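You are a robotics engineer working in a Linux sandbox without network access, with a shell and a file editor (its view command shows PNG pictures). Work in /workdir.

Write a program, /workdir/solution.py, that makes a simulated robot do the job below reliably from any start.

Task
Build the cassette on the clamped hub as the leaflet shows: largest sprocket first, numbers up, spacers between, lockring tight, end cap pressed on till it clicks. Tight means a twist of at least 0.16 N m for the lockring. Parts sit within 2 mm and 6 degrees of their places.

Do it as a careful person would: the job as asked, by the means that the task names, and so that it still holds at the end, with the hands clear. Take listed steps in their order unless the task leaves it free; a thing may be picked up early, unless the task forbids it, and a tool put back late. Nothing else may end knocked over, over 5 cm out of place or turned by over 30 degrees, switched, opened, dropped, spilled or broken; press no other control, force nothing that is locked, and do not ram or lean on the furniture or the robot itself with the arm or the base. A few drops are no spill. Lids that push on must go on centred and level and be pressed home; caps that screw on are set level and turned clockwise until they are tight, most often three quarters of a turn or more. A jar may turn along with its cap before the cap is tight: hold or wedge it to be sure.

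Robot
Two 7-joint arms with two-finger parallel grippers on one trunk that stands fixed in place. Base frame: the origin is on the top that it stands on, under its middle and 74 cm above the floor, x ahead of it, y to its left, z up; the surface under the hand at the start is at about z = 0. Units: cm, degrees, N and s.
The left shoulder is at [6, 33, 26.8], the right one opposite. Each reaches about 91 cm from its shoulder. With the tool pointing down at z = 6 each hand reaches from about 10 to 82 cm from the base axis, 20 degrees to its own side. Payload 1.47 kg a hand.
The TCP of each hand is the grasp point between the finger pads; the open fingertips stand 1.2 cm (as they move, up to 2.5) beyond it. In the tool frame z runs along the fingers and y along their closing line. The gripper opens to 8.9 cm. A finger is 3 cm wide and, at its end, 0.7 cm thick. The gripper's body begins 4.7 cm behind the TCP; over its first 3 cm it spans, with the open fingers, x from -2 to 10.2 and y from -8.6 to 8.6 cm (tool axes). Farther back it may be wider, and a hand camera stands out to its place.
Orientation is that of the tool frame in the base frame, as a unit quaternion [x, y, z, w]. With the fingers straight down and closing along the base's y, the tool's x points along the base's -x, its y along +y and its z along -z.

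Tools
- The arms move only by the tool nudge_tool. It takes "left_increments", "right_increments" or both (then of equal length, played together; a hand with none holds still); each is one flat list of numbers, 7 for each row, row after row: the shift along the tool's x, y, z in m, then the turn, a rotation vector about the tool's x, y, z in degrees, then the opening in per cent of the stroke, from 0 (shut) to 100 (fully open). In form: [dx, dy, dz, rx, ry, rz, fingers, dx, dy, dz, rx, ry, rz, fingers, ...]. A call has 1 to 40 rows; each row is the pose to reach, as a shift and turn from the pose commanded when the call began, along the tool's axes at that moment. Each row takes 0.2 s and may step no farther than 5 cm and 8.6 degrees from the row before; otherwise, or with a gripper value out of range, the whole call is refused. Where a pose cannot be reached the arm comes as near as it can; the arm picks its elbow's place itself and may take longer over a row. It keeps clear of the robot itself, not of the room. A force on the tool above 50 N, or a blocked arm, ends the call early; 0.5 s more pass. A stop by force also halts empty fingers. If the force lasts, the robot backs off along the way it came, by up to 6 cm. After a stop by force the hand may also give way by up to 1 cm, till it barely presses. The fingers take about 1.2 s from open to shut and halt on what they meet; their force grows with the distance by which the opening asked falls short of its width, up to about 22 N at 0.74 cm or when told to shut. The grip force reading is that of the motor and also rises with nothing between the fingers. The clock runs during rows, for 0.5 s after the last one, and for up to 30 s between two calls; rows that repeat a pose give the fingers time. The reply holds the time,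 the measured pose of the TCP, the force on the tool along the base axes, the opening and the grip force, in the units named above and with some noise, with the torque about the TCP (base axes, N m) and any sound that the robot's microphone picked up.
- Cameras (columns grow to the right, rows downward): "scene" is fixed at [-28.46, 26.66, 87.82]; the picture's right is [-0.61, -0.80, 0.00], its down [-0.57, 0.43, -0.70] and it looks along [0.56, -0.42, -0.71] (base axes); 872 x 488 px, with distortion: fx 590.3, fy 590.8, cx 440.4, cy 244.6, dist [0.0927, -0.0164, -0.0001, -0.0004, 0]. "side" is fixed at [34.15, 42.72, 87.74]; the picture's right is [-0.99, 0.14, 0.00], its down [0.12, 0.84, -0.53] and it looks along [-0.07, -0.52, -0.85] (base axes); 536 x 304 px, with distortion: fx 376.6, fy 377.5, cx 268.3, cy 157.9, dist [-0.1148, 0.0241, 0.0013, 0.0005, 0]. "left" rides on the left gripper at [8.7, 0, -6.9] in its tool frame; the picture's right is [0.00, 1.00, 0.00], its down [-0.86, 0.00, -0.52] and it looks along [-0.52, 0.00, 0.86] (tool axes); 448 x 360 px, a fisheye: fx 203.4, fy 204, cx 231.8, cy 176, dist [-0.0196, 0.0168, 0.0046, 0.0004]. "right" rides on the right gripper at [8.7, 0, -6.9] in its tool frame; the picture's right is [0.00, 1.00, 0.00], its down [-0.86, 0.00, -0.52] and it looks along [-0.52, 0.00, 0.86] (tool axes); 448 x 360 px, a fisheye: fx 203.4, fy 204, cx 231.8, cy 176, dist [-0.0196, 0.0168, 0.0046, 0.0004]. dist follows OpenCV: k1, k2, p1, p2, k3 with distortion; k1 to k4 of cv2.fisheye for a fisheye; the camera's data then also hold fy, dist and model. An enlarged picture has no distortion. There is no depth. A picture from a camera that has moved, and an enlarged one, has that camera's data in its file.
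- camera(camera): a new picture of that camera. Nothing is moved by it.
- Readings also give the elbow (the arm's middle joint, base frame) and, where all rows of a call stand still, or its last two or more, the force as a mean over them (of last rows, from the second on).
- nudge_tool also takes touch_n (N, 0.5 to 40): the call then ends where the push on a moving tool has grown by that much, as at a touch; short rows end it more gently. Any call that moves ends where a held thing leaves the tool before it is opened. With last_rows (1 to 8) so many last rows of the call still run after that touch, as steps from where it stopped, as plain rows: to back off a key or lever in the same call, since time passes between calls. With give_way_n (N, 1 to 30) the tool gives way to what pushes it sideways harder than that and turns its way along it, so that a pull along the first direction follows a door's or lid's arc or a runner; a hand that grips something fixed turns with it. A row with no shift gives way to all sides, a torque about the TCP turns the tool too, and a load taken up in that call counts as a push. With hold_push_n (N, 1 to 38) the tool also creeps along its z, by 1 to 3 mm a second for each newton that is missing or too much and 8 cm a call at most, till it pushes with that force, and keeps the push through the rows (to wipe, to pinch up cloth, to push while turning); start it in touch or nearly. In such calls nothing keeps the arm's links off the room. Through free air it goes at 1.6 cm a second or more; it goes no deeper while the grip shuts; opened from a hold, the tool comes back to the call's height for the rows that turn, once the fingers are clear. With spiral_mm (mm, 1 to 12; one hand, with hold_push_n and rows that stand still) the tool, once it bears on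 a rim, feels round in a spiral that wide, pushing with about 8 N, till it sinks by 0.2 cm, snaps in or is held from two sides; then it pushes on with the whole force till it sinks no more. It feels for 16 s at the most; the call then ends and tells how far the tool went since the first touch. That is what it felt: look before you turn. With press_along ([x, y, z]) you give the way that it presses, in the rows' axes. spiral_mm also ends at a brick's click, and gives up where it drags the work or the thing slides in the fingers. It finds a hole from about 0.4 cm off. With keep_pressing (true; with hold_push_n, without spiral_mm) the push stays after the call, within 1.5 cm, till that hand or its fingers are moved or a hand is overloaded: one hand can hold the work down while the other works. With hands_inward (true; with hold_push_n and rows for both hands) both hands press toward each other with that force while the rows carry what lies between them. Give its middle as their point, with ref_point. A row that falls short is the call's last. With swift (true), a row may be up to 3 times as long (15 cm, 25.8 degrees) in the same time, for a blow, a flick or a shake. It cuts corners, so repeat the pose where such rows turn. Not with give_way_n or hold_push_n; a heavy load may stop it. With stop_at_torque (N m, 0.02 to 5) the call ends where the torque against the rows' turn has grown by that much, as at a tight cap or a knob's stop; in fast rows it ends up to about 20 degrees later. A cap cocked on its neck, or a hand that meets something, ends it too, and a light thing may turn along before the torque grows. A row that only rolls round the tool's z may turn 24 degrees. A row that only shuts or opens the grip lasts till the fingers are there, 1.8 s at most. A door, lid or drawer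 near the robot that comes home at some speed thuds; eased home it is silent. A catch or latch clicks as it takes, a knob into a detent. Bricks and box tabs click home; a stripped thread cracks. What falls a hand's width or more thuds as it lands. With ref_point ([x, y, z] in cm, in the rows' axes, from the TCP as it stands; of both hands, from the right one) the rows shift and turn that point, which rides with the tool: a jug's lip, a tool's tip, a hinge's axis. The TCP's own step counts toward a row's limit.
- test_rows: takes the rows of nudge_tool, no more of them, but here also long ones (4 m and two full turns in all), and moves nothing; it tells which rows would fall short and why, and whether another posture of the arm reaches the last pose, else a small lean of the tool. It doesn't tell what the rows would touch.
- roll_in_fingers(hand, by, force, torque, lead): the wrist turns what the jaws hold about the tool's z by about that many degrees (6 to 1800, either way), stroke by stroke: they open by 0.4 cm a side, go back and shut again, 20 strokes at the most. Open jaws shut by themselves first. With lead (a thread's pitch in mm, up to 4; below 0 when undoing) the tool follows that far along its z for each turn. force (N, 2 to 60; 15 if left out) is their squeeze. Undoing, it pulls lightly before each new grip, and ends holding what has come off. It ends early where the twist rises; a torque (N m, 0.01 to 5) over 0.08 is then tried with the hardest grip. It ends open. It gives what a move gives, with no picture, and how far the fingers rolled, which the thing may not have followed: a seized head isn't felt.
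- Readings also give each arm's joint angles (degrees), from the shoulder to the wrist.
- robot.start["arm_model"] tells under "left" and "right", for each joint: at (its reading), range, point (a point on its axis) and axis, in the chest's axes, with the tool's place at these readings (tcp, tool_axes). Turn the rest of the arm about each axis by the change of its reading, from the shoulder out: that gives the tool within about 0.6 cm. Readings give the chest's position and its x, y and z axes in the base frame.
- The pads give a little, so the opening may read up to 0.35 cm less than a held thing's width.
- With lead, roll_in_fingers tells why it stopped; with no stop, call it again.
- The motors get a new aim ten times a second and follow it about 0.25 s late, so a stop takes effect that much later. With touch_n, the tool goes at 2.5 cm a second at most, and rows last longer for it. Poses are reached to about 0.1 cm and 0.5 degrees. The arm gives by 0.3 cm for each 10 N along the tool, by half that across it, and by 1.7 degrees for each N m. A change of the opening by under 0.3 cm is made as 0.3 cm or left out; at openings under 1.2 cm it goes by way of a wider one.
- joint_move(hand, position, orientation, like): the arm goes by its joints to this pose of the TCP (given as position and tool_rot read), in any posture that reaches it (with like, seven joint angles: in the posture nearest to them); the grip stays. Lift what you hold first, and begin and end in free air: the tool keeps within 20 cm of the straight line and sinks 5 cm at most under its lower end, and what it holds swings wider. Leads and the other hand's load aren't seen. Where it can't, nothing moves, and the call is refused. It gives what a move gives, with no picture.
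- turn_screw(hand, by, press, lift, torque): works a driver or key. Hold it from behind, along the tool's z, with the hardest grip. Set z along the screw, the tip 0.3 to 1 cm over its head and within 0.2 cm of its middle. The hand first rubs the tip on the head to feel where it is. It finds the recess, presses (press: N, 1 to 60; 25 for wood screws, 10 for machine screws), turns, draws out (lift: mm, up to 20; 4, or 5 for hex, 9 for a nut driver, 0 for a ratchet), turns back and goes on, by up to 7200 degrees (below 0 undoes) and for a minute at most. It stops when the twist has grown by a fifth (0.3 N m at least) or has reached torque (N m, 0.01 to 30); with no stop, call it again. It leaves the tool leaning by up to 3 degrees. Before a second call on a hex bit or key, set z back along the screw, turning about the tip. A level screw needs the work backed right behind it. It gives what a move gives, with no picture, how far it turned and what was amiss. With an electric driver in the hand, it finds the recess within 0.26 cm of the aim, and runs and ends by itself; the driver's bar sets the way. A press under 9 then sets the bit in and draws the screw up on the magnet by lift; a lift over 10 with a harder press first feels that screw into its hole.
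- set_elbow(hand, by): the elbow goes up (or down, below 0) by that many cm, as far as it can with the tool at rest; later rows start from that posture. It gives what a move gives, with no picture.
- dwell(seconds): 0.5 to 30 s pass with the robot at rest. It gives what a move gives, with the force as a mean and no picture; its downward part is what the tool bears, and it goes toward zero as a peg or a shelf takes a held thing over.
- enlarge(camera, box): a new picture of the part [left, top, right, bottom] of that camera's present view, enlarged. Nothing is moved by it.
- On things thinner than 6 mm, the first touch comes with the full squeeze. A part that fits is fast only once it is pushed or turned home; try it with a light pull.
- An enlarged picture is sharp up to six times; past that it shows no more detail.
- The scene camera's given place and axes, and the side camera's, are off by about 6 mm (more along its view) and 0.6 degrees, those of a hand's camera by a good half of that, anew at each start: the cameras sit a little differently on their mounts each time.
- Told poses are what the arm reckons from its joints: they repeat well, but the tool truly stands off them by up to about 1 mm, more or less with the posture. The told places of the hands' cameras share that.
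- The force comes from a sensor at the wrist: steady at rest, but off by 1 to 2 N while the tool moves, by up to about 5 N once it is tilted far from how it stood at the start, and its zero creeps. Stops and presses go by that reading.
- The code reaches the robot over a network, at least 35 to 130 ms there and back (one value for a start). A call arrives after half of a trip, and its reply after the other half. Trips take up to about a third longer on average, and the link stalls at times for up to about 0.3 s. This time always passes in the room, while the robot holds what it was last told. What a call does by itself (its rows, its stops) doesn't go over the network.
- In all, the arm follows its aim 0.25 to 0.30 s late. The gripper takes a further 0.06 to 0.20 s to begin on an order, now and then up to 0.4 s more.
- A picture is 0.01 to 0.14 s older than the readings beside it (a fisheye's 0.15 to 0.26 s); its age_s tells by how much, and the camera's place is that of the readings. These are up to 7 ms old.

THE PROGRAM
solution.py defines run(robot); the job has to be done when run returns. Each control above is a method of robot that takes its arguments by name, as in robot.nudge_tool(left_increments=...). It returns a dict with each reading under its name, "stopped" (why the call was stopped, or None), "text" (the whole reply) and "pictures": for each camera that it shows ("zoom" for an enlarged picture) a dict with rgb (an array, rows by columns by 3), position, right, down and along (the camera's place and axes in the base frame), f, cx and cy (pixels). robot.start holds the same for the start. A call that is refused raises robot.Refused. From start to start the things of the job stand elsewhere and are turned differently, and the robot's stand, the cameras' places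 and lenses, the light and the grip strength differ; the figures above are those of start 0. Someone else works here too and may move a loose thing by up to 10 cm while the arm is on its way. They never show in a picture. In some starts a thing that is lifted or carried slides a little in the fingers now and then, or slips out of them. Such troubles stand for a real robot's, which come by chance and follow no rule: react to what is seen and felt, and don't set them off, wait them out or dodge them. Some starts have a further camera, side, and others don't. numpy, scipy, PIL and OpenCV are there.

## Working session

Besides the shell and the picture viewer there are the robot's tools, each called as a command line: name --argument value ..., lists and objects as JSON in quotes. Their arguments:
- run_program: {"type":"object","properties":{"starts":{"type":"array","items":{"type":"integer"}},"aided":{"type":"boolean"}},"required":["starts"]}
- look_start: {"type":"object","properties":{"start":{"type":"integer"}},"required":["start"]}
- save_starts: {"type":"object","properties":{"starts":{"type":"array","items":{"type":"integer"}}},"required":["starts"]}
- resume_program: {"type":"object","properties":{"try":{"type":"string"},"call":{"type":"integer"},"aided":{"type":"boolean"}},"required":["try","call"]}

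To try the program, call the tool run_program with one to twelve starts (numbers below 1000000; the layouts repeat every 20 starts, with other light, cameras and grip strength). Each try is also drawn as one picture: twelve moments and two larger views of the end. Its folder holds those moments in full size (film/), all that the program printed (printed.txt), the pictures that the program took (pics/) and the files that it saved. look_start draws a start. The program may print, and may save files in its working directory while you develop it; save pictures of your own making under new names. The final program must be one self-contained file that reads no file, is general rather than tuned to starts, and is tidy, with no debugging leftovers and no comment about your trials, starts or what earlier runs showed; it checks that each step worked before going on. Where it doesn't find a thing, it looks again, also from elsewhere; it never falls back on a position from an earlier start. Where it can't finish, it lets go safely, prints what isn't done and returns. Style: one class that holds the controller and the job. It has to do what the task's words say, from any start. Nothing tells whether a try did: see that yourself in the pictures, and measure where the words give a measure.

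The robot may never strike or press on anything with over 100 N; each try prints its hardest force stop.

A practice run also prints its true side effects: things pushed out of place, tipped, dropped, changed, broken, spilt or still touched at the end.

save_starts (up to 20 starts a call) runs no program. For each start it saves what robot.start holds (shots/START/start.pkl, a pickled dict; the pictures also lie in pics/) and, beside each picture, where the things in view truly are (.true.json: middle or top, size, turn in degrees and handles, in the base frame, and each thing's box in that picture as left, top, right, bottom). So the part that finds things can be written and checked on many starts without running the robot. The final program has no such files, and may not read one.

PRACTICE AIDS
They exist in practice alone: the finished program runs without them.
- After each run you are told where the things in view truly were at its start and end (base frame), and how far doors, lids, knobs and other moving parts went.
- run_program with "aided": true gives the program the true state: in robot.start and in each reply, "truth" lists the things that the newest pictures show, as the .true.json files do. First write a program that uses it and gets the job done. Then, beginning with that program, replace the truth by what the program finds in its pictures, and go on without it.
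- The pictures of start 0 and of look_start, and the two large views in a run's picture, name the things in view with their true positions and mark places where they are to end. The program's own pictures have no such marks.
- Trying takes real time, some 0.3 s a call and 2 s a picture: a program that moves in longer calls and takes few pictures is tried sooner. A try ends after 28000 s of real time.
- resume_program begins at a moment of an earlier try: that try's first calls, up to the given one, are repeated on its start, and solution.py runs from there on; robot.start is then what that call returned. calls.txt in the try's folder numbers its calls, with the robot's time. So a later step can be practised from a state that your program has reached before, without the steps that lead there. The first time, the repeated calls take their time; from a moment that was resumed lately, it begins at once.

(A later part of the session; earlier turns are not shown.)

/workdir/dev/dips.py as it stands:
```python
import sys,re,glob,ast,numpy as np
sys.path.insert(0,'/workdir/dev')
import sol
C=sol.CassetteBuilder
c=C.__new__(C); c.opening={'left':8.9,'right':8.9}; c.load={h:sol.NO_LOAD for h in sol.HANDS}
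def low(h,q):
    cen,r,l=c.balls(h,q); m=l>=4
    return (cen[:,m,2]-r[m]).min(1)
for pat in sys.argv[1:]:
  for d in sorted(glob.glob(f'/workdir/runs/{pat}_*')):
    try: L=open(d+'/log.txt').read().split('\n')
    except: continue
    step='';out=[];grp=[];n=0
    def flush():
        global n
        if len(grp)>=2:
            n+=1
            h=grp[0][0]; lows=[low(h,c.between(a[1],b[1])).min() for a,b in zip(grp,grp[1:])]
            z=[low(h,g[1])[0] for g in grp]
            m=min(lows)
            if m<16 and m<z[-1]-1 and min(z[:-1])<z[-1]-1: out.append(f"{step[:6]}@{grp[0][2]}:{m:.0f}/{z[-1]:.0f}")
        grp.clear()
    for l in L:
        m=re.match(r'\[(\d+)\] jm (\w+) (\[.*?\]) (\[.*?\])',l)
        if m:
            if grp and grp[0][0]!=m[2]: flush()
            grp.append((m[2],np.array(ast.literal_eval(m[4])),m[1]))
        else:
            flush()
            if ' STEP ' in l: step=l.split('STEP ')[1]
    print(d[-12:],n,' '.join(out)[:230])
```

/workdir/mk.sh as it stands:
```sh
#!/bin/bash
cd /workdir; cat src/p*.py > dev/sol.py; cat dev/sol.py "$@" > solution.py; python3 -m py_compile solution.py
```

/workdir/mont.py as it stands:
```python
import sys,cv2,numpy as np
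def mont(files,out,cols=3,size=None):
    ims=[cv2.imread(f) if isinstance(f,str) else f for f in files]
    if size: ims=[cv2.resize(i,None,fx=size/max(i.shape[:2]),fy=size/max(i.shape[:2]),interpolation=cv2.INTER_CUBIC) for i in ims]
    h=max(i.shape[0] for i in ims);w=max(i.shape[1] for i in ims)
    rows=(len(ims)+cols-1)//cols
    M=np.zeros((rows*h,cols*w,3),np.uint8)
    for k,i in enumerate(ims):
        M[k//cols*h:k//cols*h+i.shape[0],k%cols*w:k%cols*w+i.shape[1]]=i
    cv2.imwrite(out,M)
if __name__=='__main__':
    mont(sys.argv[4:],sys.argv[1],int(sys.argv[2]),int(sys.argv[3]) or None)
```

```bash
cd /workdir; ls; ./mk.sh; wc -l solution.py; ls runs | tail -5
```

```text
__pycache__
dev
emb.sh
fin.py
last.sh
lg.sh
mk.sh
mont.py
pics
runs
shots
solution.py
src
src_036
src_043
src_044
src_046
src_051
src_old1
start0
tools_dump.py
v
1909 solution.py
052_start295
052_start296
052_start297
052_start298
052_start299
```

run_program --starts '[300,301,302,303,304,305,306,307,308,309,310,311]'

```text
start 300: the program ran to its end; ended at 1253 s after 812 calls; force stops 0; side effects: none; picture: runs/053_start300/film.png
truly, at the start (base frame, cm): spoke guard middle [35.2, -34.0, 7.7], turned -90.0 degrees; shiny thirty-two-tooth sprocket middle [37.6, 15.8, 7.3], turned -90.0 degrees; sprocket spacer middle [12.4, 4.3, 2.7], turned -90.0 degrees; shiny twenty-eight-tooth sprocket middle [30.3, -34.0, 6.5], turned -90.0 degrees; sprocket spacer middle [11.9, -20.6, 2.7], turned -93.0 degrees; shiny twenty-five-tooth sprocket middle [27.9, 15.8, 5.9], turned -90.0 degrees; sprocket spacer middle [18.8, 4.2, 2.7], turned -90.0 degrees; shiny twenty-two-tooth sprocket middle [32.7, 15.8, 5.3], turned -90.0 degrees; sprocket spacer middle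 [18.3, -20.9, 2.7], turned -93.0 degrees; shiny twenty-tooth sprocket middle [20.6, -34.0, 4.9], turned -90.0 degrees; sprocket spacer middle [25.2, 4.2, 2.7], turned -90.0 degrees; shiny eighteen-tooth sprocket middle [23.1, 15.7, 4.5], turned -90.0 degrees; sprocket spacer middle [24.7, -21.2, 2.7], turned -93.0 degrees; shiny sixteen-tooth sprocket middle [25.4, -34.0, 4.1], turned -90.0 degrees; sprocket spacer middle [31.6, 4.2, 2.7], turned -90.0 degrees; shiny fourteen-tooth sprocket middle [18.2, 15.7, 3.7], turned -90.0 degrees
truly, at the end (base frame, cm): spoke guard middle [25.8, -9.0, 10.4], turned -28.0 degrees; shiny thirty-two-tooth sprocket middle [25.8, -9.0, 10.9], turned -10.0 degrees; sprocket spacer middle [25.8, -9.0, 11.1], turned -70.0 degrees; shiny twenty-eight-tooth sprocket middle [25.8, -9.0, 11.3], turned -130.0 degrees; sprocket spacer middle [25.8, -9.0, 14.1], turned -152.0 degrees; shiny twenty-five-tooth sprocket middle [25.8, -9.0, 11.8], turned -170.0 degrees; sprocket spacer middle [25.8, -9.0, 11.5], turned -112.0 degrees; shiny twenty-two-tooth sprocket middle [25.8, -9.0, 12.2], turned -10.0 degrees; sprocket spacer middle [25.8, -9.0, 13.2], turned -33.0 degrees; shiny twenty-tooth sprocket middle [25.8, -9.0, 12.6], turned -10.0 degrees; sprocket spacer middle [25.8, -9.0, 12.4], turned -110.0 degrees; shiny eighteen-tooth sprocket middle [25.8, -9.0, 13.0], turned -170.0 degrees; sprocket spacer middle [25.8, -9.0, 13.6], turned -73.0 degrees; shiny sixteen-tooth sprocket middle [25.8, -9.0, 13.4], turned -50.0 degrees; sprocket spacer middle [25.8, -9.0, 12.0], turned -109.0 degrees; shiny fourteen-tooth sprocket middle [25.8, -9.0, 13.9], turned -130.0 degrees
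The cassette is built.

start 301: the program ran to its end; ended at 1186 s after 804 calls; force stops 0; side effects: none; picture: runs/053_start301/film.png
truly, at the start (base frame, cm): spoke guard middle [40.5, -13.3, 7.7], turned -86.0 degrees; shiny thirty-two-tooth sprocket middle [40.0, 34.8, 7.3], turned -88.0 degrees; sprocket spacer middle [20.8, 23.5, 2.7], turned -92.0 degrees; shiny twenty-eight-tooth sprocket middle [35.7, -13.6, 6.5], turned -86.0 degrees; sprocket spacer middle [22.4, -1.2, 2.7], turned -83.0 degrees; shiny twenty-five-tooth sprocket middle [30.4, 34.4, 5.9], turned -88.0 degrees; sprocket spacer middle [27.2, 23.4, 2.7], turned -92.0 degrees; shiny twenty-two-tooth sprocket middle [35.1, 34.6, 5.3], turned -88.0 degrees; sprocket spacer middle [28.8, -0.4, 2.7], turned -83.0 degrees; shiny twenty-tooth sprocket middle [26.1, -14.2, 4.9], turned -86.0 degrees; sprocket spacer middle [33.6, 23.2, 2.7], turned -92.0 degrees; shiny eighteen-tooth sprocket middle [25.5, 34.2, 4.5], turned -88.0 degrees; sprocket spacer middle [35.1, 0.4, 2.7], turned -83.0 degrees; shiny sixteen-tooth sprocket middle [30.8, -13.9, 4.1], turned -86.0 degrees; sprocket spacer middle [40.0, 23.0, 2.7], turned -92.0 degrees; shiny fourteen-tooth sprocket middle [20.7, 33.9, 3.7], turned -88.0 degrees
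truly, at the end (base frame, cm): spoke guard middle [30.8, 11.0, 10.4], turned -152.0 degrees; shiny thirty-two-tooth sprocket middle [30.8, 11.0, 10.9], turned -10.0 degrees; sprocket spacer middle [30.8, 11.1, 13.2], turned -172.0 degrees; shiny twenty-eight-tooth sprocket middle [30.8, 11.0, 11.3], turned -10.0 degrees; sprocket spacer middle [30.8, 11.0, 11.5], turned -62.0 degrees; shiny twenty-five-tooth sprocket middle [30.8, 11.0, 11.8], turned -10.0 degrees; sprocket spacer middle [30.8, 11.0, 12.8], turned -112.0 degrees; shiny twenty-two-tooth sprocket middle [30.8, 11.0, 12.2], turned -10.0 degrees; sprocket spacer middle [30.8, 11.0, 14.1], turned -63.0 degrees; shiny twenty-tooth sprocket middle [30.8, 11.0, 12.6], turned -10.0 degrees; sprocket spacer middle [30.8, 11.0, 12.4], turned -88.0 degrees; shiny eighteen-tooth sprocket middle [30.8, 11.0, 13.0], turned -50.0 degrees; sprocket spacer middle [30.8, 11.0, 13.6], turned -63.0 degrees; shiny sixteen-tooth sprocket middle [30.8, 11.0, 13.4], turned -10.0 degrees; sprocket spacer middle [30.8, 11.0, 11.1], turned -90.0 degrees; shiny fourteen-tooth sprocket middle [30.8, 11.0, 13.9], turned -170.0 degrees
lockring: the right hand has lost its part
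The cassette is built.

start 302: the program ran to its end; ended at 1157 s after 781 calls; force stops 0; side effects: none; picture: runs/053_start302/film.png
truly, at the start (base frame, cm): spoke guard middle [35.1, -24.0, 7.7], turned -90.0 degrees; shiny thirty-two-tooth sprocket middle [39.9, 24.8, 7.3], turned -88.0 degrees; sprocket spacer middle [17.5, 13.3, 2.7], turned -89.0 degrees; shiny twenty-eight-tooth sprocket middle [30.3, -24.0, 6.5], turned -90.0 degrees; sprocket spacer middle [15.4, -12.5, 2.7], turned -87.0 degrees; shiny twenty-five-tooth sprocket middle [30.2, 24.4, 5.9], turned -88.0 degrees; sprocket spacer middle [23.8, 13.4, 2.7], turned -89.0 degrees; shiny twenty-two-tooth sprocket middle [35.0, 24.6, 5.3], turned -88.0 degrees; sprocket spacer middle [21.8, -12.2, 2.7], turned -87.0 degrees; shiny twenty-tooth sprocket middle [20.6, -24.0, 4.9], turned -90.0 degrees; sprocket spacer middle [30.2, 13.6, 2.7], turned -89.0 degrees; shiny eighteen-tooth sprocket middle [25.4, 24.2, 4.5], turned -88.0 degrees; sprocket spacer middle [28.2, -11.9, 2.7], turned -87.0 degrees; shiny sixteen-tooth sprocket middle [25.4, -24.0, 4.1], turned -90.0 degrees; sprocket spacer middle [36.6, 13.7, 2.7], turned -89.0 degrees; shiny fourteen-tooth sprocket middle [20.5, 24.0, 3.7], turned -88.0 degrees
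truly, at the end (base frame, cm): spoke guard middle [25.8, 1.0, 10.4], turned -21.0 degrees; shiny thirty-two-tooth sprocket middle [25.8, 1.0, 10.9], turned -9.0 degrees; sprocket spacer middle [25.8, 1.0, 11.5], turned -128.0 degrees; shiny twenty-eight-tooth sprocket middle [25.8, 1.0, 11.3], turned -170.0 degrees; sprocket spacer middle [25.8, 1.0, 11.1], turned -45.0 degrees; shiny twenty-five-tooth sprocket middle [25.8, 1.0, 11.8], turned -10.0 degrees; sprocket spacer middle [25.8, 1.0, 14.1], turned -110.0 degrees; shiny twenty-two-tooth sprocket middle [25.8, 1.0, 12.2], turned -10.0 degrees; sprocket spacer middle [25.8, 1.0, 12.8], turned -67.0 degrees; shiny twenty-tooth sprocket middle [25.8, 1.0, 12.6], turned -50.0 degrees; sprocket spacer middle [25.8, 1.0, 13.6], turned -109.0 degrees; shiny eighteen-tooth sprocket middle [25.8, 1.0, 13.0], turned -170.0 degrees; sprocket spacer middle [25.8, 1.0, 13.2], turned -66.0 degrees; shiny sixteen-tooth sprocket middle [25.8, 1.0, 13.4], turned -50.0 degrees; sprocket spacer middle [25.8, 1.0, 12.0], turned -108.0 degrees; shiny fourteen-tooth sprocket middle [25.8, 1.0, 13.9], turned -130.0 degrees
The cassette is built.

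start 303: the program ran to its end; ended at 1159 s after 819 calls; force stops 0; side effects: none; picture: runs/053_start303/film.png
truly, at the start (base frame, cm): spoke guard middle [37.7, -28.3, 7.7], turned -87.0 degrees; shiny thirty-two-tooth sprocket middle [35.1, 21.0, 7.3], turned -90.0 degrees; sprocket spacer middle [16.4, 9.1, 2.7], turned -92.0 degrees; shiny twenty-eight-tooth sprocket middle [32.8, -28.5, 6.5], turned -87.0 degrees; sprocket spacer middle [13.6, -16.4, 2.7], turned -86.0 degrees; shiny twenty-five-tooth sprocket middle [25.5, 21.0, 5.9], turned -90.0 degrees; sprocket spacer middle [22.8, 8.9, 2.7], turned -92.0 degrees; shiny twenty-two-tooth sprocket middle [30.2, 21.0, 5.3], turned -90.0 degrees; sprocket spacer middle [20.0, -16.0, 2.7], turned -86.0 degrees; shiny twenty-tooth sprocket middle [23.2, -29.0, 4.9], turned -87.0 degrees; sprocket spacer middle [29.2, 8.7, 2.7], turned -92.0 degrees; shiny eighteen-tooth sprocket middle [20.6, 21.0, 4.5], turned -90.0 degrees; sprocket spacer middle [26.4, -15.6, 2.7], turned -86.0 degrees; shiny sixteen-tooth sprocket middle [28.0, -28.7, 4.1], turned -87.0 degrees; sprocket spacer middle [35.6, 8.6, 2.7], turned -92.0 degrees; shiny fourteen-tooth sprocket middle [15.8, 21.0, 3.7], turned -90.0 degrees
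truly, at the end (base frame, cm): spoke guard middle [25.8, -4.0, 10.4], turned -22.0 degrees; shiny thirty-two-tooth sprocket middle [25.8, -4.0, 10.9], turned -130.0 degrees; sprocket spacer middle [25.8, -4.0, 11.5], turned -92.0 degrees; shiny twenty-eight-tooth sprocket middle [25.8, -4.0, 11.3], turned -50.0 degrees; sprocket spacer middle [25.8, -4.0, 14.1], turned -67.0 degrees; shiny twenty-five-tooth sprocket middle [25.8, -4.0, 11.8], turned -10.0 degrees; sprocket spacer middle [25.8, -4.0, 12.0], turned -132.0 degrees; shiny twenty-two-tooth sprocket middle [25.8, -4.0, 12.2], turned -10.0 degrees; sprocket spacer middle [25.8, -4.0, 12.4], turned -67.0 degrees; shiny twenty-tooth sprocket middle [25.8, -4.0, 12.6], turned -50.0 degrees; sprocket spacer middle [25.8, -4.0, 12.8], turned -110.0 degrees; shiny eighteen-tooth sprocket middle [25.8, -4.0, 13.0], turned -130.0 degrees; sprocket spacer middle [25.8, -4.0, 13.6], turned -87.0 degrees; shiny sixteen-tooth sprocket middle [25.8, -4.0, 13.4], turned -50.0 degrees; sprocket spacer middle [25.8, -4.0, 11.1], turned -97.0 degrees; shiny fourteen-tooth sprocket middle [25.8, -4.0, 13.9], turned 30.0 degrees
The cassette is built.

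start 304: the program ran to its end; ended at 1191 s after 804 calls; force stops 0; side effects: none; picture: runs/053_start304/film.png
truly, at the start (base frame, cm): spoke guard middle [47.5, -8.3, 7.7], turned -91.0 degrees; shiny thirty-two-tooth sprocket middle [45.1, 41.0, 7.3], turned -90.0 degrees; sprocket spacer middle [25.8, 27.0, 2.7], turned -84.0 degrees; shiny twenty-eight-tooth sprocket middle [42.6, -8.2, 6.5], turned -91.0 degrees; sprocket spacer middle [23.6, 5.1, 2.7], turned -86.0 degrees; shiny twenty-five-tooth sprocket middle [35.5, 41.0, 5.9], turned -90.0 degrees; sprocket spacer middle [32.2, 27.7, 2.7], turned -84.0 degrees; shiny twenty-two-tooth sprocket middle [40.2, 41.0, 5.3], turned -90.0 degrees; sprocket spacer middle [30.0, 5.6, 2.7], turned -86.0 degrees; shiny twenty-tooth sprocket middle [33.0, -8.1, 4.9], turned -91.0 degrees; sprocket spacer middle [38.5, 28.3, 2.7], turned -84.0 degrees; shiny eighteen-tooth sprocket middle [30.6, 41.0, 4.5], turned -90.0 degrees; sprocket spacer middle [36.4, 6.0, 2.7], turned -86.0 degrees; shiny sixteen-tooth sprocket middle [37.7, -8.2, 4.1], turned -91.0 degrees; sprocket spacer middle [44.9, 29.0, 2.7], turned -84.0 degrees; shiny fourteen-tooth sprocket middle [25.8, 41.0, 3.7], turned -90.0 degrees
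truly, at the end (base frame, cm): spoke guard middle [35.8, 16.0, 10.4], turned 180.0 degrees; shiny thirty-two-tooth sprocket middle [35.8, 16.0, 10.9], turned -10.0 degrees; sprocket spacer middle [35.8, 16.0, 12.4], turned -107.0 degrees; shiny twenty-eight-tooth sprocket middle [35.8, 16.0, 11.3], turned -10.0 degrees; sprocket spacer middle [35.8, 16.0, 11.5], turned -67.0 degrees; shiny twenty-five-tooth sprocket middle [35.8, 16.0, 11.8], turned -10.0 degrees; sprocket spacer middle [35.8, 16.0, 12.8], turned -103.0 degrees; shiny twenty-two-tooth sprocket middle [35.8, 16.0, 12.2], turned -10.0 degrees; sprocket spacer middle [35.8, 16.0, 13.6], turned -87.0 degrees; shiny twenty-tooth sprocket middle [35.8, 16.0, 12.6], turned -10.0 degrees; sprocket spacer middle [35.8, 16.0, 12.0], turned -105.0 degrees; shiny eighteen-tooth sprocket middle [35.8, 16.0, 13.0], turned -10.0 degrees; sprocket spacer middle [35.8, 16.0, 14.1], turned -67.0 degrees; shiny sixteen-tooth sprocket middle [35.8, 16.0, 13.4], turned -10.0 degrees; sprocket spacer middle [35.8, 16.0, 11.1], turned -105.0 degrees; shiny fourteen-tooth sprocket middle [35.8, 16.0, 13.9], turned -10.0 degrees
The cassette is built.

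start 305: the program ran to its end; ended at 1271 s after 823 calls; force stops 0; side effects: none; picture: runs/053_start305/film.png
truly, at the start (base frame, cm): spoke guard middle [38.1, -33.1, 7.7], turned -95.0 degrees; shiny thirty-two-tooth sprocket middle [42.3, 14.5, 7.3], turned -90.0 degrees; sprocket spacer middle [20.7, 3.8, 2.7], turned -90.0 degrees; shiny twenty-eight-tooth sprocket middle [33.3, -32.8, 6.5], turned -95.0 degrees; sprocket spacer middle [19.5, -20.6, 2.7], turned -90.0 degrees; shiny twenty-five-tooth sprocket middle [32.7, 14.5, 5.9], turned -90.0 degrees; sprocket spacer middle [27.1, 3.8, 2.7], turned -90.0 degrees; shiny twenty-two-tooth sprocket middle [37.4, 14.5, 5.3], turned -90.0 degrees; sprocket spacer middle [25.9, -20.6, 2.7], turned -90.0 degrees; shiny twenty-tooth sprocket middle [23.7, -32.0, 4.9], turned -95.0 degrees; sprocket spacer middle [33.5, 3.8, 2.7], turned -90.0 degrees; shiny eighteen-tooth sprocket middle [27.8, 14.5, 4.5], turned -90.0 degrees; sprocket spacer middle [32.3, -20.7, 2.7], turned -90.0 degrees; shiny sixteen-tooth sprocket middle [28.4, -32.4, 4.1], turned -95.0 degrees; sprocket spacer middle [39.9, 3.8, 2.7], turned -90.0 degrees; shiny fourteen-tooth sprocket middle [23.0, 14.5, 3.7], turned -90.0 degrees
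truly, at the end (base frame, cm): spoke guard middle [30.8, -9.0, 10.4], turned -23.0 degrees; shiny thirty-two-tooth sprocket middle [30.8, -9.0, 10.9], turned -10.0 degrees; sprocket spacer middle [30.8, -9.0, 11.1], turned -110.0 degrees; shiny twenty-eight-tooth sprocket middle [30.8, -9.0, 11.3], turned -170.0 degrees; sprocket spacer middle [30.8, -9.0, 13.6], turned -10.0 degrees; shiny twenty-five-tooth sprocket middle [30.8, -9.0, 11.8], turned -170.0 degrees; sprocket spacer middle [30.8, -9.0, 12.4], turned -111.0 degrees; shiny twenty-two-tooth sprocket middle [30.8, -9.0, 12.2], turned -10.0 degrees; sprocket spacer middle [30.8, -8.9, 12.8], turned -70.0 degrees; shiny twenty-tooth sprocket middle [30.8, -9.0, 12.6], turned -10.0 degrees; sprocket spacer middle [30.8, -9.0, 13.2], turned -89.0 degrees; shiny eighteen-tooth sprocket middle [30.8, -9.0, 13.0], turned -10.0 degrees; sprocket spacer middle [30.8, -9.0, 14.1], turned -71.0 degrees; shiny sixteen-tooth sprocket middle [30.8, -9.0, 13.4], turned -50.0 degrees; sprocket spacer middle [30.8, -9.0, 12.0], turned -110.0 degrees; shiny fourteen-tooth sprocket middle [30.8, -9.0, 13.9], turned -129.0 degrees
end cap: the end cap is not where it was seen
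The cassette is built.

start 306: the program ran to its end; ended at 1165 s after 802 calls; force stops 0; side effects: none; picture: runs/053_start306/film.png
truly, at the start (base frame, cm): spoke guard middle [42.9, -8.4, 7.7], turned -90.0 degrees; shiny thirty-two-tooth sprocket middle [44.2, 39.5, 7.3], turned -93.0 degrees; sprocket spacer middle [24.9, 27.9, 2.7], turned -95.0 degrees; shiny twenty-eight-tooth sprocket middle [38.0, -8.4, 6.5], turned -90.0 degrees; sprocket spacer middle [23.1, 6.3, 2.7], turned -92.0 degrees; shiny twenty-five-tooth sprocket middle [34.5, 40.1, 5.9], turned -93.0 degrees; sprocket spacer middle [31.2, 27.3, 2.7], turned -95.0 degrees; shiny twenty-two-tooth sprocket middle [39.3, 39.8, 5.3], turned -93.0 degrees; sprocket spacer middle [29.5, 6.1, 2.7], turned -92.0 degrees; shiny twenty-tooth sprocket middle [28.4, -8.4, 4.9], turned -90.0 degrees; sprocket spacer middle [37.6, 26.7, 2.7], turned -95.0 degrees; shiny eighteen-tooth sprocket middle [29.7, 40.4, 4.5], turned -93.0 degrees; sprocket spacer middle [35.9, 5.9, 2.7], turned -92.0 degrees; shiny sixteen-tooth sprocket middle [33.1, -8.4, 4.1], turned -90.0 degrees; sprocket spacer middle [44.0, 26.1, 2.7], turned -95.0 degrees; shiny fourteen-tooth sprocket middle [24.9, 40.7, 3.7], turned -93.0 degrees
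truly, at the end (base frame, cm): spoke guard middle [35.8, 16.0, 10.4], turned -166.0 degrees; shiny thirty-two-tooth sprocket middle [35.8, 16.0, 10.9], turned 30.0 degrees; sprocket spacer middle [35.8, 16.0, 11.5], turned -114.0 degrees; shiny twenty-eight-tooth sprocket middle [35.8, 16.0, 11.3], turned -10.0 degrees; sprocket spacer middle [35.8, 16.0, 11.1], turned -69.0 degrees; shiny twenty-five-tooth sprocket middle [35.8, 16.0, 11.8], turned -10.0 degrees; sprocket spacer middle [35.8, 16.0, 13.2], turned -114.0 degrees; shiny twenty-two-tooth sprocket middle [35.8, 16.0, 12.2], turned -10.0 degrees; sprocket spacer middle [35.8, 16.0, 12.8], turned -70.0 degrees; shiny twenty-tooth sprocket middle [35.8, 16.0, 12.6], turned -170.0 degrees; sprocket spacer middle [35.8, 16.0, 13.6], turned -115.0 degrees; shiny eighteen-tooth sprocket middle [35.8, 16.0, 13.0], turned -10.0 degrees; sprocket spacer middle [35.8, 16.0, 14.1], turned -71.0 degrees; shiny sixteen-tooth sprocket middle [35.8, 16.0, 13.4], turned -50.0 degrees; sprocket spacer middle [35.8, 16.0, 12.0], turned -94.0 degrees; shiny fourteen-tooth sprocket middle [35.8, 16.0, 13.9], turned -10.0 degrees
The cassette is built.

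start 307: the program ran to its end; ended at 1303 s after 856 calls; force stops 0; side effects: none; picture: runs/053_start307/film.png
truly, at the start (base frame, cm): spoke guard middle [41.8, -8.0, 7.7], turned -93.0 degrees; shiny thirty-two-tooth sprocket middle [42.8, 39.6, 7.3], turned -91.0 degrees; sprocket spacer middle [25.7, 28.8, 2.7], turned -90.0 degrees; shiny twenty-eight-tooth sprocket middle [37.0, -7.7, 6.5], turned -93.0 degrees; sprocket spacer middle [23.2, 5.9, 2.7], turned -90.0 degrees; shiny twenty-five-tooth sprocket middle [33.1, 39.9, 5.9], turned -91.0 degrees; sprocket spacer middle [32.1, 28.8, 2.7], turned -90.0 degrees; shiny twenty-two-tooth sprocket middle [37.9, 39.8, 5.3], turned -91.0 degrees; sprocket spacer middle [29.6, 6.0, 2.7], turned -90.0 degrees; shiny twenty-tooth sprocket middle [27.3, -7.3, 4.9], turned -93.0 degrees; sprocket spacer middle [38.5, 28.8, 2.7], turned -90.0 degrees; shiny eighteen-tooth sprocket middle [28.3, 40.0, 4.5], turned -91.0 degrees; sprocket spacer middle [36.0, 6.0, 2.7], turned -90.0 degrees; shiny sixteen-tooth sprocket middle [32.1, -7.5, 4.1], turned -93.0 degrees; sprocket spacer middle [44.9, 28.8, 2.7], turned -90.0 degrees; shiny fourteen-tooth sprocket middle [23.5, 40.1, 3.7], turned -91.0 degrees
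truly, at the end (base frame, cm): spoke guard middle [35.8, 16.0, 10.4], turned -161.0 degrees; shiny thirty-two-tooth sprocket middle [35.8, 16.0, 10.9], turned -10.0 degrees; sprocket spacer middle [35.8, 16.0, 12.4], turned -110.0 degrees; shiny twenty-eight-tooth sprocket middle [35.8, 16.0, 11.3], turned -10.0 degrees; sprocket spacer middle [35.8, 16.0, 11.5], turned -71.0 degrees; shiny twenty-five-tooth sprocket middle [35.8, 16.0, 11.8], turned -10.0 degrees; sprocket spacer middle [35.8, 16.0, 12.8], turned -90.0 degrees; shiny twenty-two-tooth sprocket middle [35.8, 16.0, 12.2], turned -10.0 degrees; sprocket spacer middle [35.8, 16.0, 13.6], turned -89.0 degrees; shiny twenty-tooth sprocket middle [35.8, 16.0, 12.6], turned -10.0 degrees; sprocket spacer middle [35.8, 16.0, 12.0], turned -109.0 degrees; shiny eighteen-tooth sprocket middle [35.8, 16.0, 13.0], turned -130.0 degrees; sprocket spacer middle [35.8, 16.0, 14.1], turned -70.0 degrees; shiny sixteen-tooth sprocket middle [35.8, 16.0, 13.4], turned -50.0 degrees; sprocket spacer middle [35.8, 16.0, 11.1], turned -109.0 degrees; shiny fourteen-tooth sprocket middle [35.8, 16.0, 13.9], turned -130.0 degrees
spacer 8: the spacer does not go home
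The cassette is built.

start 308: the program ran to its end; ended at 1127 s after 771 calls; force stops 0; side effects: none; picture: runs/053_start308/film.png
truly, at the start (base frame, cm): spoke guard middle [35.4, -23.1, 7.7], turned -89.0 degrees; shiny thirty-two-tooth sprocket middle [35.2, 25.9, 7.3], turned -86.0 degrees; sprocket spacer middle [16.0, 13.8, 2.7], turned -94.0 degrees; shiny twenty-eight-tooth sprocket middle [30.5, -23.2, 6.5], turned -89.0 degrees; sprocket spacer middle [17.1, -8.8, 2.7], turned -94.0 degrees; shiny twenty-five-tooth sprocket middle [25.6, 25.2, 5.9], turned -86.0 degrees; sprocket spacer middle [22.4, 13.3, 2.7], turned -94.0 degrees; shiny twenty-two-tooth sprocket middle [30.3, 25.6, 5.3], turned -86.0 degrees; sprocket spacer middle [23.5, -9.3, 2.7], turned -94.0 degrees; shiny twenty-tooth sprocket middle [20.9, -23.4, 4.9], turned -89.0 degrees; sprocket spacer middle [28.8, 12.9, 2.7], turned -94.0 degrees; shiny eighteen-tooth sprocket middle [20.7, 24.8, 4.5], turned -86.0 degrees; sprocket spacer middle [29.9, -9.8, 2.7], turned -94.0 degrees; shiny sixteen-tooth sprocket middle [25.6, -23.3, 4.1], turned -89.0 degrees; sprocket spacer middle [35.2, 12.5, 2.7], turned -94.0 degrees; shiny fourteen-tooth sprocket middle [15.9, 24.4, 3.7], turned -86.0 degrees
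truly, at the end (base frame, cm): spoke guard middle [25.8, 1.0, 10.4], turned -12.0 degrees; shiny thirty-two-tooth sprocket middle [25.8, 1.0, 10.9], turned -130.0 degrees; sprocket spacer middle [25.8, 1.0, 11.1], turned -134.0 degrees; shiny twenty-eight-tooth sprocket middle [25.8, 1.0, 11.3], turned -170.0 degrees; sprocket spacer middle [25.8, 1.0, 12.4], turned -74.0 degrees; shiny twenty-five-tooth sprocket middle [25.8, 1.0, 11.8], turned -130.0 degrees; sprocket spacer middle [25.8, 1.0, 12.8], turned -112.0 degrees; shiny twenty-two-tooth sprocket middle [25.8, 1.0, 12.2], turned -10.0 degrees; sprocket spacer middle [25.8, 1.0, 14.1], turned -73.0 degrees; shiny twenty-tooth sprocket middle [25.8, 1.0, 12.6], turned -50.0 degrees; sprocket spacer middle [25.8, 1.0, 13.2], turned -94.0 degrees; shiny eighteen-tooth sprocket middle [25.8, 1.0, 13.0], turned -10.0 degrees; sprocket spacer middle [25.8, 1.0, 13.6], turned -74.0 degrees; shiny sixteen-tooth sprocket middle [25.8, 1.0, 13.4], turned -50.0 degrees; sprocket spacer middle [25.8, 1.0, 12.0], turned -116.0 degrees; shiny fourteen-tooth sprocket middle [25.8, 1.0, 13.9], turned -10.0 degrees
The cassette is built.

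start 309: the program ran to its end; ended at 1239 s after 824 calls; force stops 0; side effects: none; picture: runs/053_start309/film.png
truly, at the start (base frame, cm): spoke guard middle [41.2, -13.6, 7.7], turned -91.0 degrees; shiny thirty-two-tooth sprocket middle [43.1, 35.3, 7.3], turned -92.0 degrees; sprocket spacer middle [15.2, 25.5, 2.7], turned -91.0 degrees; shiny twenty-eight-tooth sprocket middle [36.3, -13.5, 6.5], turned -91.0 degrees; sprocket spacer middle [20.1, -1.4, 2.7], turned -92.0 degrees; shiny twenty-five-tooth sprocket middle [33.5, 35.6, 5.9], turned -92.0 degrees; sprocket spacer middle [21.6, 25.3, 2.7], turned -91.0 degrees; shiny twenty-two-tooth sprocket middle [38.3, 35.4, 5.3], turned -92.0 degrees; sprocket spacer middle [26.5, -1.6, 2.7], turned -92.0 degrees; shiny twenty-tooth sprocket middle [26.7, -13.2, 4.9], turned -91.0 degrees; sprocket spacer middle [28.0, 25.2, 2.7], turned -91.0 degrees; shiny eighteen-tooth sprocket middle [28.6, 35.7, 4.5], turned -92.0 degrees; sprocket spacer middle [32.9, -1.9, 2.7], turned -92.0 degrees; shiny sixteen-tooth sprocket middle [31.4, -13.3, 4.1], turned -91.0 degrees; sprocket spacer middle [34.4, 25.0, 2.7], turned -91.0 degrees; shiny fourteen-tooth sprocket middle [23.8, 35.9, 3.7], turned -92.0 degrees
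truly, at the end (base frame, cm): spoke guard middle [30.8, 11.0, 10.4], turned -150.0 degrees; shiny thirty-two-tooth sprocket middle [30.8, 11.0, 10.9], turned -10.0 degrees; sprocket spacer middle [30.8, 11.0, 14.1], turned -71.0 degrees; shiny twenty-eight-tooth sprocket middle [30.8, 11.0, 11.3], turned -10.0 degrees; sprocket spacer middle [30.8, 11.0, 11.1], turned -53.0 degrees; shiny twenty-five-tooth sprocket middle [30.8, 11.0, 11.8], turned -10.0 degrees; sprocket spacer middle [30.8, 11.0, 13.2], turned -130.0 degrees; shiny twenty-two-tooth sprocket middle [30.8, 11.0, 12.2], turned -10.0 degrees; sprocket spacer middle [30.8, 11.0, 12.8], turned -71.0 degrees; shiny twenty-tooth sprocket middle [30.8, 11.0, 12.6], turned -10.0 degrees; sprocket spacer middle [30.8, 11.0, 12.4], turned -90.0 degrees; shiny eighteen-tooth sprocket middle [30.8, 11.0, 13.0], turned -130.0 degrees; sprocket spacer middle [30.8, 11.0, 13.6], turned -70.0 degrees; shiny sixteen-tooth sprocket middle [30.8, 11.0, 13.4], turned -50.0 degrees; sprocket spacer middle [30.8, 11.0, 12.0], turned -90.0 degrees; shiny fourteen-tooth sprocket middle [30.8, 11.0, 13.9], turned -130.0 degrees
The cassette is built.

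start 310: the program ran to its end; ended at 1140 s after 813 calls; force stops 0; side effects: none; picture: runs/053_start310/film.png
truly, at the start (base frame, cm): spoke guard middle [47.2, -20.2, 7.7], turned -90.0 degrees; shiny thirty-two-tooth sprocket middle [39.7, 29.9, 7.3], turned -88.0 degrees; sprocket spacer middle [15.3, 17.6, 2.7], turned -87.0 degrees; shiny twenty-eight-tooth sprocket middle [42.4, -20.2, 6.5], turned -90.0 degrees; sprocket spacer middle [22.6, -7.2, 2.7], turned -82.0 degrees; shiny twenty-five-tooth sprocket middle [30.1, 29.6, 5.9], turned -88.0 degrees; sprocket spacer middle [21.6, 18.0, 2.7], turned -87.0 degrees; shiny twenty-two-tooth sprocket middle [34.9, 29.7, 5.3], turned -88.0 degrees; sprocket spacer middle [29.0, -6.3, 2.7], turned -82.0 degrees; shiny twenty-tooth sprocket middle [32.7, -20.1, 4.9], turned -90.0 degrees; sprocket spacer middle [28.0, 18.3, 2.7], turned -87.0 degrees; shiny eighteen-tooth sprocket middle [25.2, 29.4, 4.5], turned -88.0 degrees; sprocket spacer middle [35.3, -5.5, 2.7], turned -82.0 degrees; shiny sixteen-tooth sprocket middle [37.5, -20.2, 4.1], turned -90.0 degrees; sprocket spacer middle [34.4, 18.6, 2.7], turned -87.0 degrees; shiny fourteen-tooth sprocket middle [20.4, 29.3, 3.7], turned -88.0 degrees
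truly, at the end (base frame, cm): spoke guard middle [35.8, 6.0, 10.4], turned -176.0 degrees; shiny thirty-two-tooth sprocket middle [35.8, 6.0, 10.9], turned -130.0 degrees; sprocket spacer middle [35.8, 6.0, 13.6], turned -166.0 degrees; shiny twenty-eight-tooth sprocket middle [35.8, 6.0, 11.3], turned -171.0 degrees; sprocket spacer middle [35.8, 6.0, 11.1], turned -42.0 degrees; shiny twenty-five-tooth sprocket middle [35.8, 6.0, 11.8], turned -170.0 degrees; sprocket spacer middle [35.8, 6.0, 12.0], turned -128.0 degrees; shiny twenty-two-tooth sprocket middle [35.8, 6.0, 12.2], turned -10.0 degrees; sprocket spacer middle [35.8, 6.0, 11.5], turned -40.0 degrees; shiny twenty-tooth sprocket middle [35.8, 6.0, 12.6], turned -170.0 degrees; sprocket spacer middle [35.8, 6.0, 12.4], turned -107.0 degrees; shiny eighteen-tooth sprocket middle [35.8, 6.0, 13.0], turned -130.0 degrees; sprocket spacer middle [35.8, 6.0, 14.1], turned -70.0 degrees; shiny sixteen-tooth sprocket middle [35.8, 6.0, 13.4], turned -50.0 degrees; sprocket spacer middle [35.8, 6.0, 12.8], turned -107.0 degrees; shiny fourteen-tooth sprocket middle [35.8, 6.0, 13.9], turned -90.0 degrees
The cassette is built.

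start 311: the program ran to its end; ended at 1186 s after 765 calls; force stops 0; side effects: none; picture: runs/053_start311/film.png
truly, at the start (base frame, cm): spoke guard middle [49.8, -19.9, 7.7], turned -93.0 degrees; shiny thirty-two-tooth sprocket middle [45.1, 30.0, 7.3], turned -87.0 degrees; sprocket spacer middle [26.6, 17.6, 2.7], turned -92.0 degrees; shiny twenty-eight-tooth sprocket middle [45.0, -19.7, 6.5], turned -93.0 degrees; sprocket spacer middle [26.8, -5.6, 2.7], turned -88.0 degrees; shiny twenty-five-tooth sprocket middle [35.5, 29.5, 5.9], turned -87.0 degrees; sprocket spacer middle [33.0, 17.5, 2.7], turned -92.0 degrees; shiny twenty-two-tooth sprocket middle [40.3, 29.7, 5.3], turned -87.0 degrees; sprocket spacer middle [33.2, -5.4, 2.7], turned -88.0 degrees; shiny twenty-tooth sprocket middle [35.3, -19.1, 4.9], turned -93.0 degrees; sprocket spacer middle [39.4, 17.3, 2.7], turned -92.0 degrees; shiny eighteen-tooth sprocket middle [30.6, 29.2, 4.5], turned -87.0 degrees; sprocket spacer middle [39.6, -5.2, 2.7], turned -88.0 degrees; shiny sixteen-tooth sprocket middle [40.1, -19.4, 4.1], turned -93.0 degrees; sprocket spacer middle [45.8, 17.1, 2.7], turned -92.0 degrees; shiny fourteen-tooth sprocket middle [25.8, 29.0, 3.7], turned -87.0 degrees
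truly, at the end (base frame, cm): spoke guard middle [35.8, 6.0, 10.4], turned -176.0 degrees; shiny thirty-two-tooth sprocket middle [35.8, 6.0, 10.9], turned -10.0 degrees; sprocket spacer middle [35.8, 6.0, 11.1], turned -110.0 degrees; shiny twenty-eight-tooth sprocket middle [35.8, 6.0, 11.3], turned -170.0 degrees; sprocket spacer middle [35.8, 6.0, 11.5], turned -90.0 degrees; shiny twenty-five-tooth sprocket middle [35.8, 6.0, 11.8], turned -10.0 degrees; sprocket spacer middle [35.8, 6.0, 12.8], turned -112.0 degrees; shiny twenty-two-tooth sprocket middle [35.8, 6.0, 12.2], turned -10.0 degrees; sprocket spacer middle [35.8, 6.0, 14.1], turned -68.0 degrees; shiny twenty-tooth sprocket middle [35.8, 6.0, 12.6], turned -10.0 degrees; sprocket spacer middle [35.8, 6.0, 13.2], turned -112.0 degrees; shiny eighteen-tooth sprocket middle [35.8, 6.0, 13.0], turned -10.0 degrees; sprocket spacer middle [35.8, 6.0, 13.6], turned -70.0 degrees; shiny sixteen-tooth sprocket middle [35.8, 6.0, 13.4], turned -50.0 degrees; sprocket spacer middle [35.8, 6.0, 12.4], turned -111.0 degrees; shiny fourteen-tooth sprocket middle [35.8, 6.0, 13.9], turned -170.0 degrees
The cassette is built.
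```

```bash
cd /workdir; for s in $(seq 300 311); do echo "== $s"; grep -hE 'TROUBLE|stray|lying|LOST|passed its limit' runs/053_start$s/log.txt | cut -c1-220; grep -hE 'twists|press 15.3|press 16.7' runs/053_start$s/log.txt | cut -c1-200; done; python3 dev/dips.py 053 | tail -30
```

```text
== 300
[1194] twists [0.34, 0.27, 0.25, 0.18]
[1201] press 15.3 0.02 None
[1247] press 16.7 -0.03 None
== 301
[904] LOST right [13.58, 11.1, 2.89] 0.0 None 
[904] TROUBLE lockring the right hand has lost its part
[1126] twists [0.39, 0.43, 0.37, 0.32]
[1133] press 15.3 -0.03 None
[1179] press 16.7 -0.06 None
== 302
[1105] twists [0.56, 0.45, 0.41, 0.37]
[1112] press 15.3 0.05 None
[1152] press 16.7 -0.06 None
== 303
[1106] twists [0.4, 0.36, 0.33, 0.29]
[1112] press 15.3 0.05 None
[1153] press 16.7 0.15 None
== 304
[1124] twists [0.27, 0.26, 0.29, 0.26]
[1131] press 15.3 0.0 None
[1185] press 16.7 0.08 None
== 305
[1215] TROUBLE end cap the end cap is not where it was seen
[1166] twists [0.17, 0.06, 0.15, 0.22]
[1191] twists [0.25, 0.31, 0.37, 0.44]
[1198] press 15.3 0.02 None
[1264] press 16.7 -0.01 None
== 306
[1108] twists [0.39, 0.34, 0.3, 0.27]
[1115] press 15.3 0.06 None
[1158] press 16.7 0.13 None
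== 307
[940] TROUBLE spacer 8 the spacer does not go home
[1244] twists [0.34, 0.49, 0.33, 0.31]
[1252] press 15.3 0.02 None
[1297] press 16.7 0.0 None
== 308
[1070] twists [0.28, 0.28, 0.29, 0.3]
[1077] press 15.3 -0.07 None
[1122] press 16.7 0.11 None
== 309
[1176] twists [0.28, 0.28, 0.38, 0.38]
[1182] press 15.3 0.0 None
[1232] press 16.7 0.02 None
== 310
[1091] twists [0.31, 0.31, 0.37, 0.4]
[1098] press 15.3 0.02 None
[1135] press 16.7 -0.02 None
== 311
[1128] twists [0.23, 0.25, 0.23, 0.17]
[1135] press 15.3 0.0 None
[1181] press 16.7 -0.04 None
053_start300 51 end ca@1226:10/23
053_start301 53 lockri@906:9/43
053_start302 44 lockri@916:14/22
053_start303 43 
053_start304 61 16-too@676:15/43 12-too@872:15/43
053_start305 51 
053_start306 60 20-too@509:16/43
053_start307 55 
053_start308 39 
053_start309 56 lockri@980:9/22 end ca@1212:11/23
053_start310 41 
053_start311 35 
```

View /workdir/runs/053_start301/film.png

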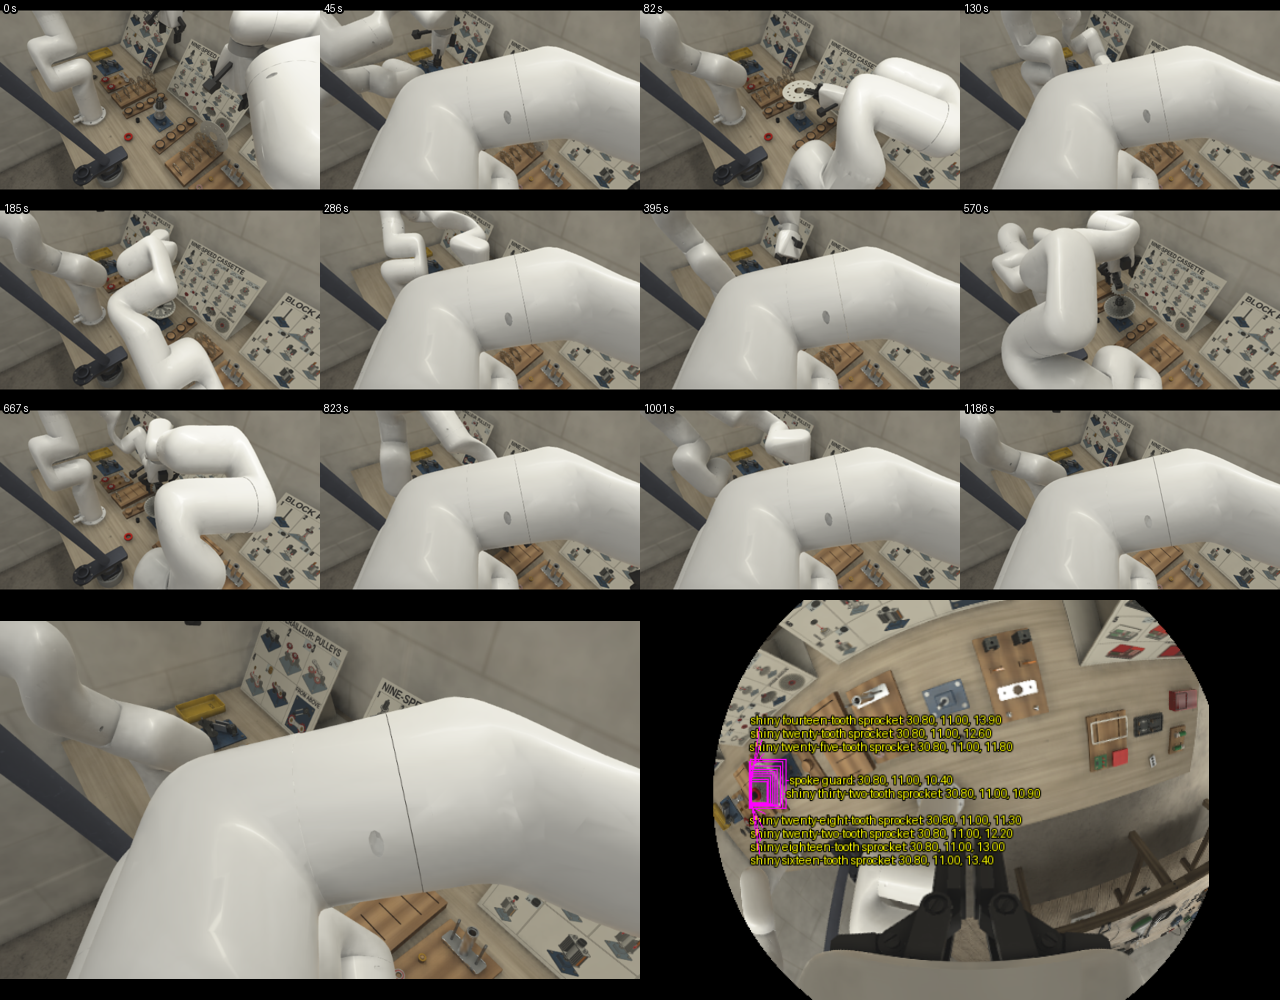

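```bash
cd /workdir; cat last.sh; ls runs/053_start300/pics | tail -5; tail -12 runs/053_start300/log.txt | cut -c1-200; cp -r src src_053; cp solution.py src_053/solution_dbg.py
```

```text
#!/bin/bash
# montage of the zoom pictures of the newest run
d=${1:-$(ls -d runs/* | tail -1)}
python3 mont.py v/a.png ${2:-3} ${3:-800} $(ls $d/pics/*.png | grep -v '/000_')
843_zoom.png
857_zoom.json
857_zoom.png
858_zoom.json
858_zoom.png
[1238] glide left [25.58, -9.13, 18.54] err [-0.01, -0.02, -0.01] w 2.81 F [-0.2, -0.3, 0.2]  []
[1240] glide left [25.58, -9.13, 20.5] err [-0.02, 0.05, -0.03] w 2.81 F [-0.4, -0.1, -0.1]  []
[1241] glide left [25.58, -9.13, 20.5] err [-0.01, 0.05, -0.04] w 0.2 F [-0.4, -0.1, -0.1]  []
[1242] jm left [25.7, -9.04, 22.0] [-20.26, -4.64, 83.59, 118.8, 5.23, 61.82, -79.16] dq 2.36 None
[1243] glide left [25.7, -9.04, 22.0] err [-0.01, 0.0, -0.03] w 0.2 F [-0.2, -0.4, -0.1]  []
[1244] glide left [25.7, -9.04, 20.16] err [-0.03, -0.01, -0.05] w 0.2 F [-0.2, 0.1, -0.2]  []
[1245] glide left [25.7, -9.04, 17.72] err [-0.02, -0.07, 1.41] w 0.0 F [-1.1, 0.7, 2.7] stopped in row 7 (left hand): the force on the tool changed by as much ['heard: snap']
[1247] press 16.7 -0.03 None
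[1247] glide left [25.68, -9.11, 20.0] err [0.05, 0.13, 0.01] w 0.4 F [-0.3, -0.1, -0.1]  []
[1248] glide left [25.69, -9.13, 26.0] err [-0.05, 0.06, 0.04] w 0.4 F [0.0, -0.2, 0.2]  []
[1250] jm left [41.4, 22.23, 35.46] [-23.0, -23.7, 36.5, 114.35, 3.7, 86.9, -80.7] dq 2.5 None
[1251] jm left [25.55, 46.69, 44.29] [-35.0, -40.0, 0.0, 115.0, 0.0, 105.0, -80.7] dq 0.3 None
```

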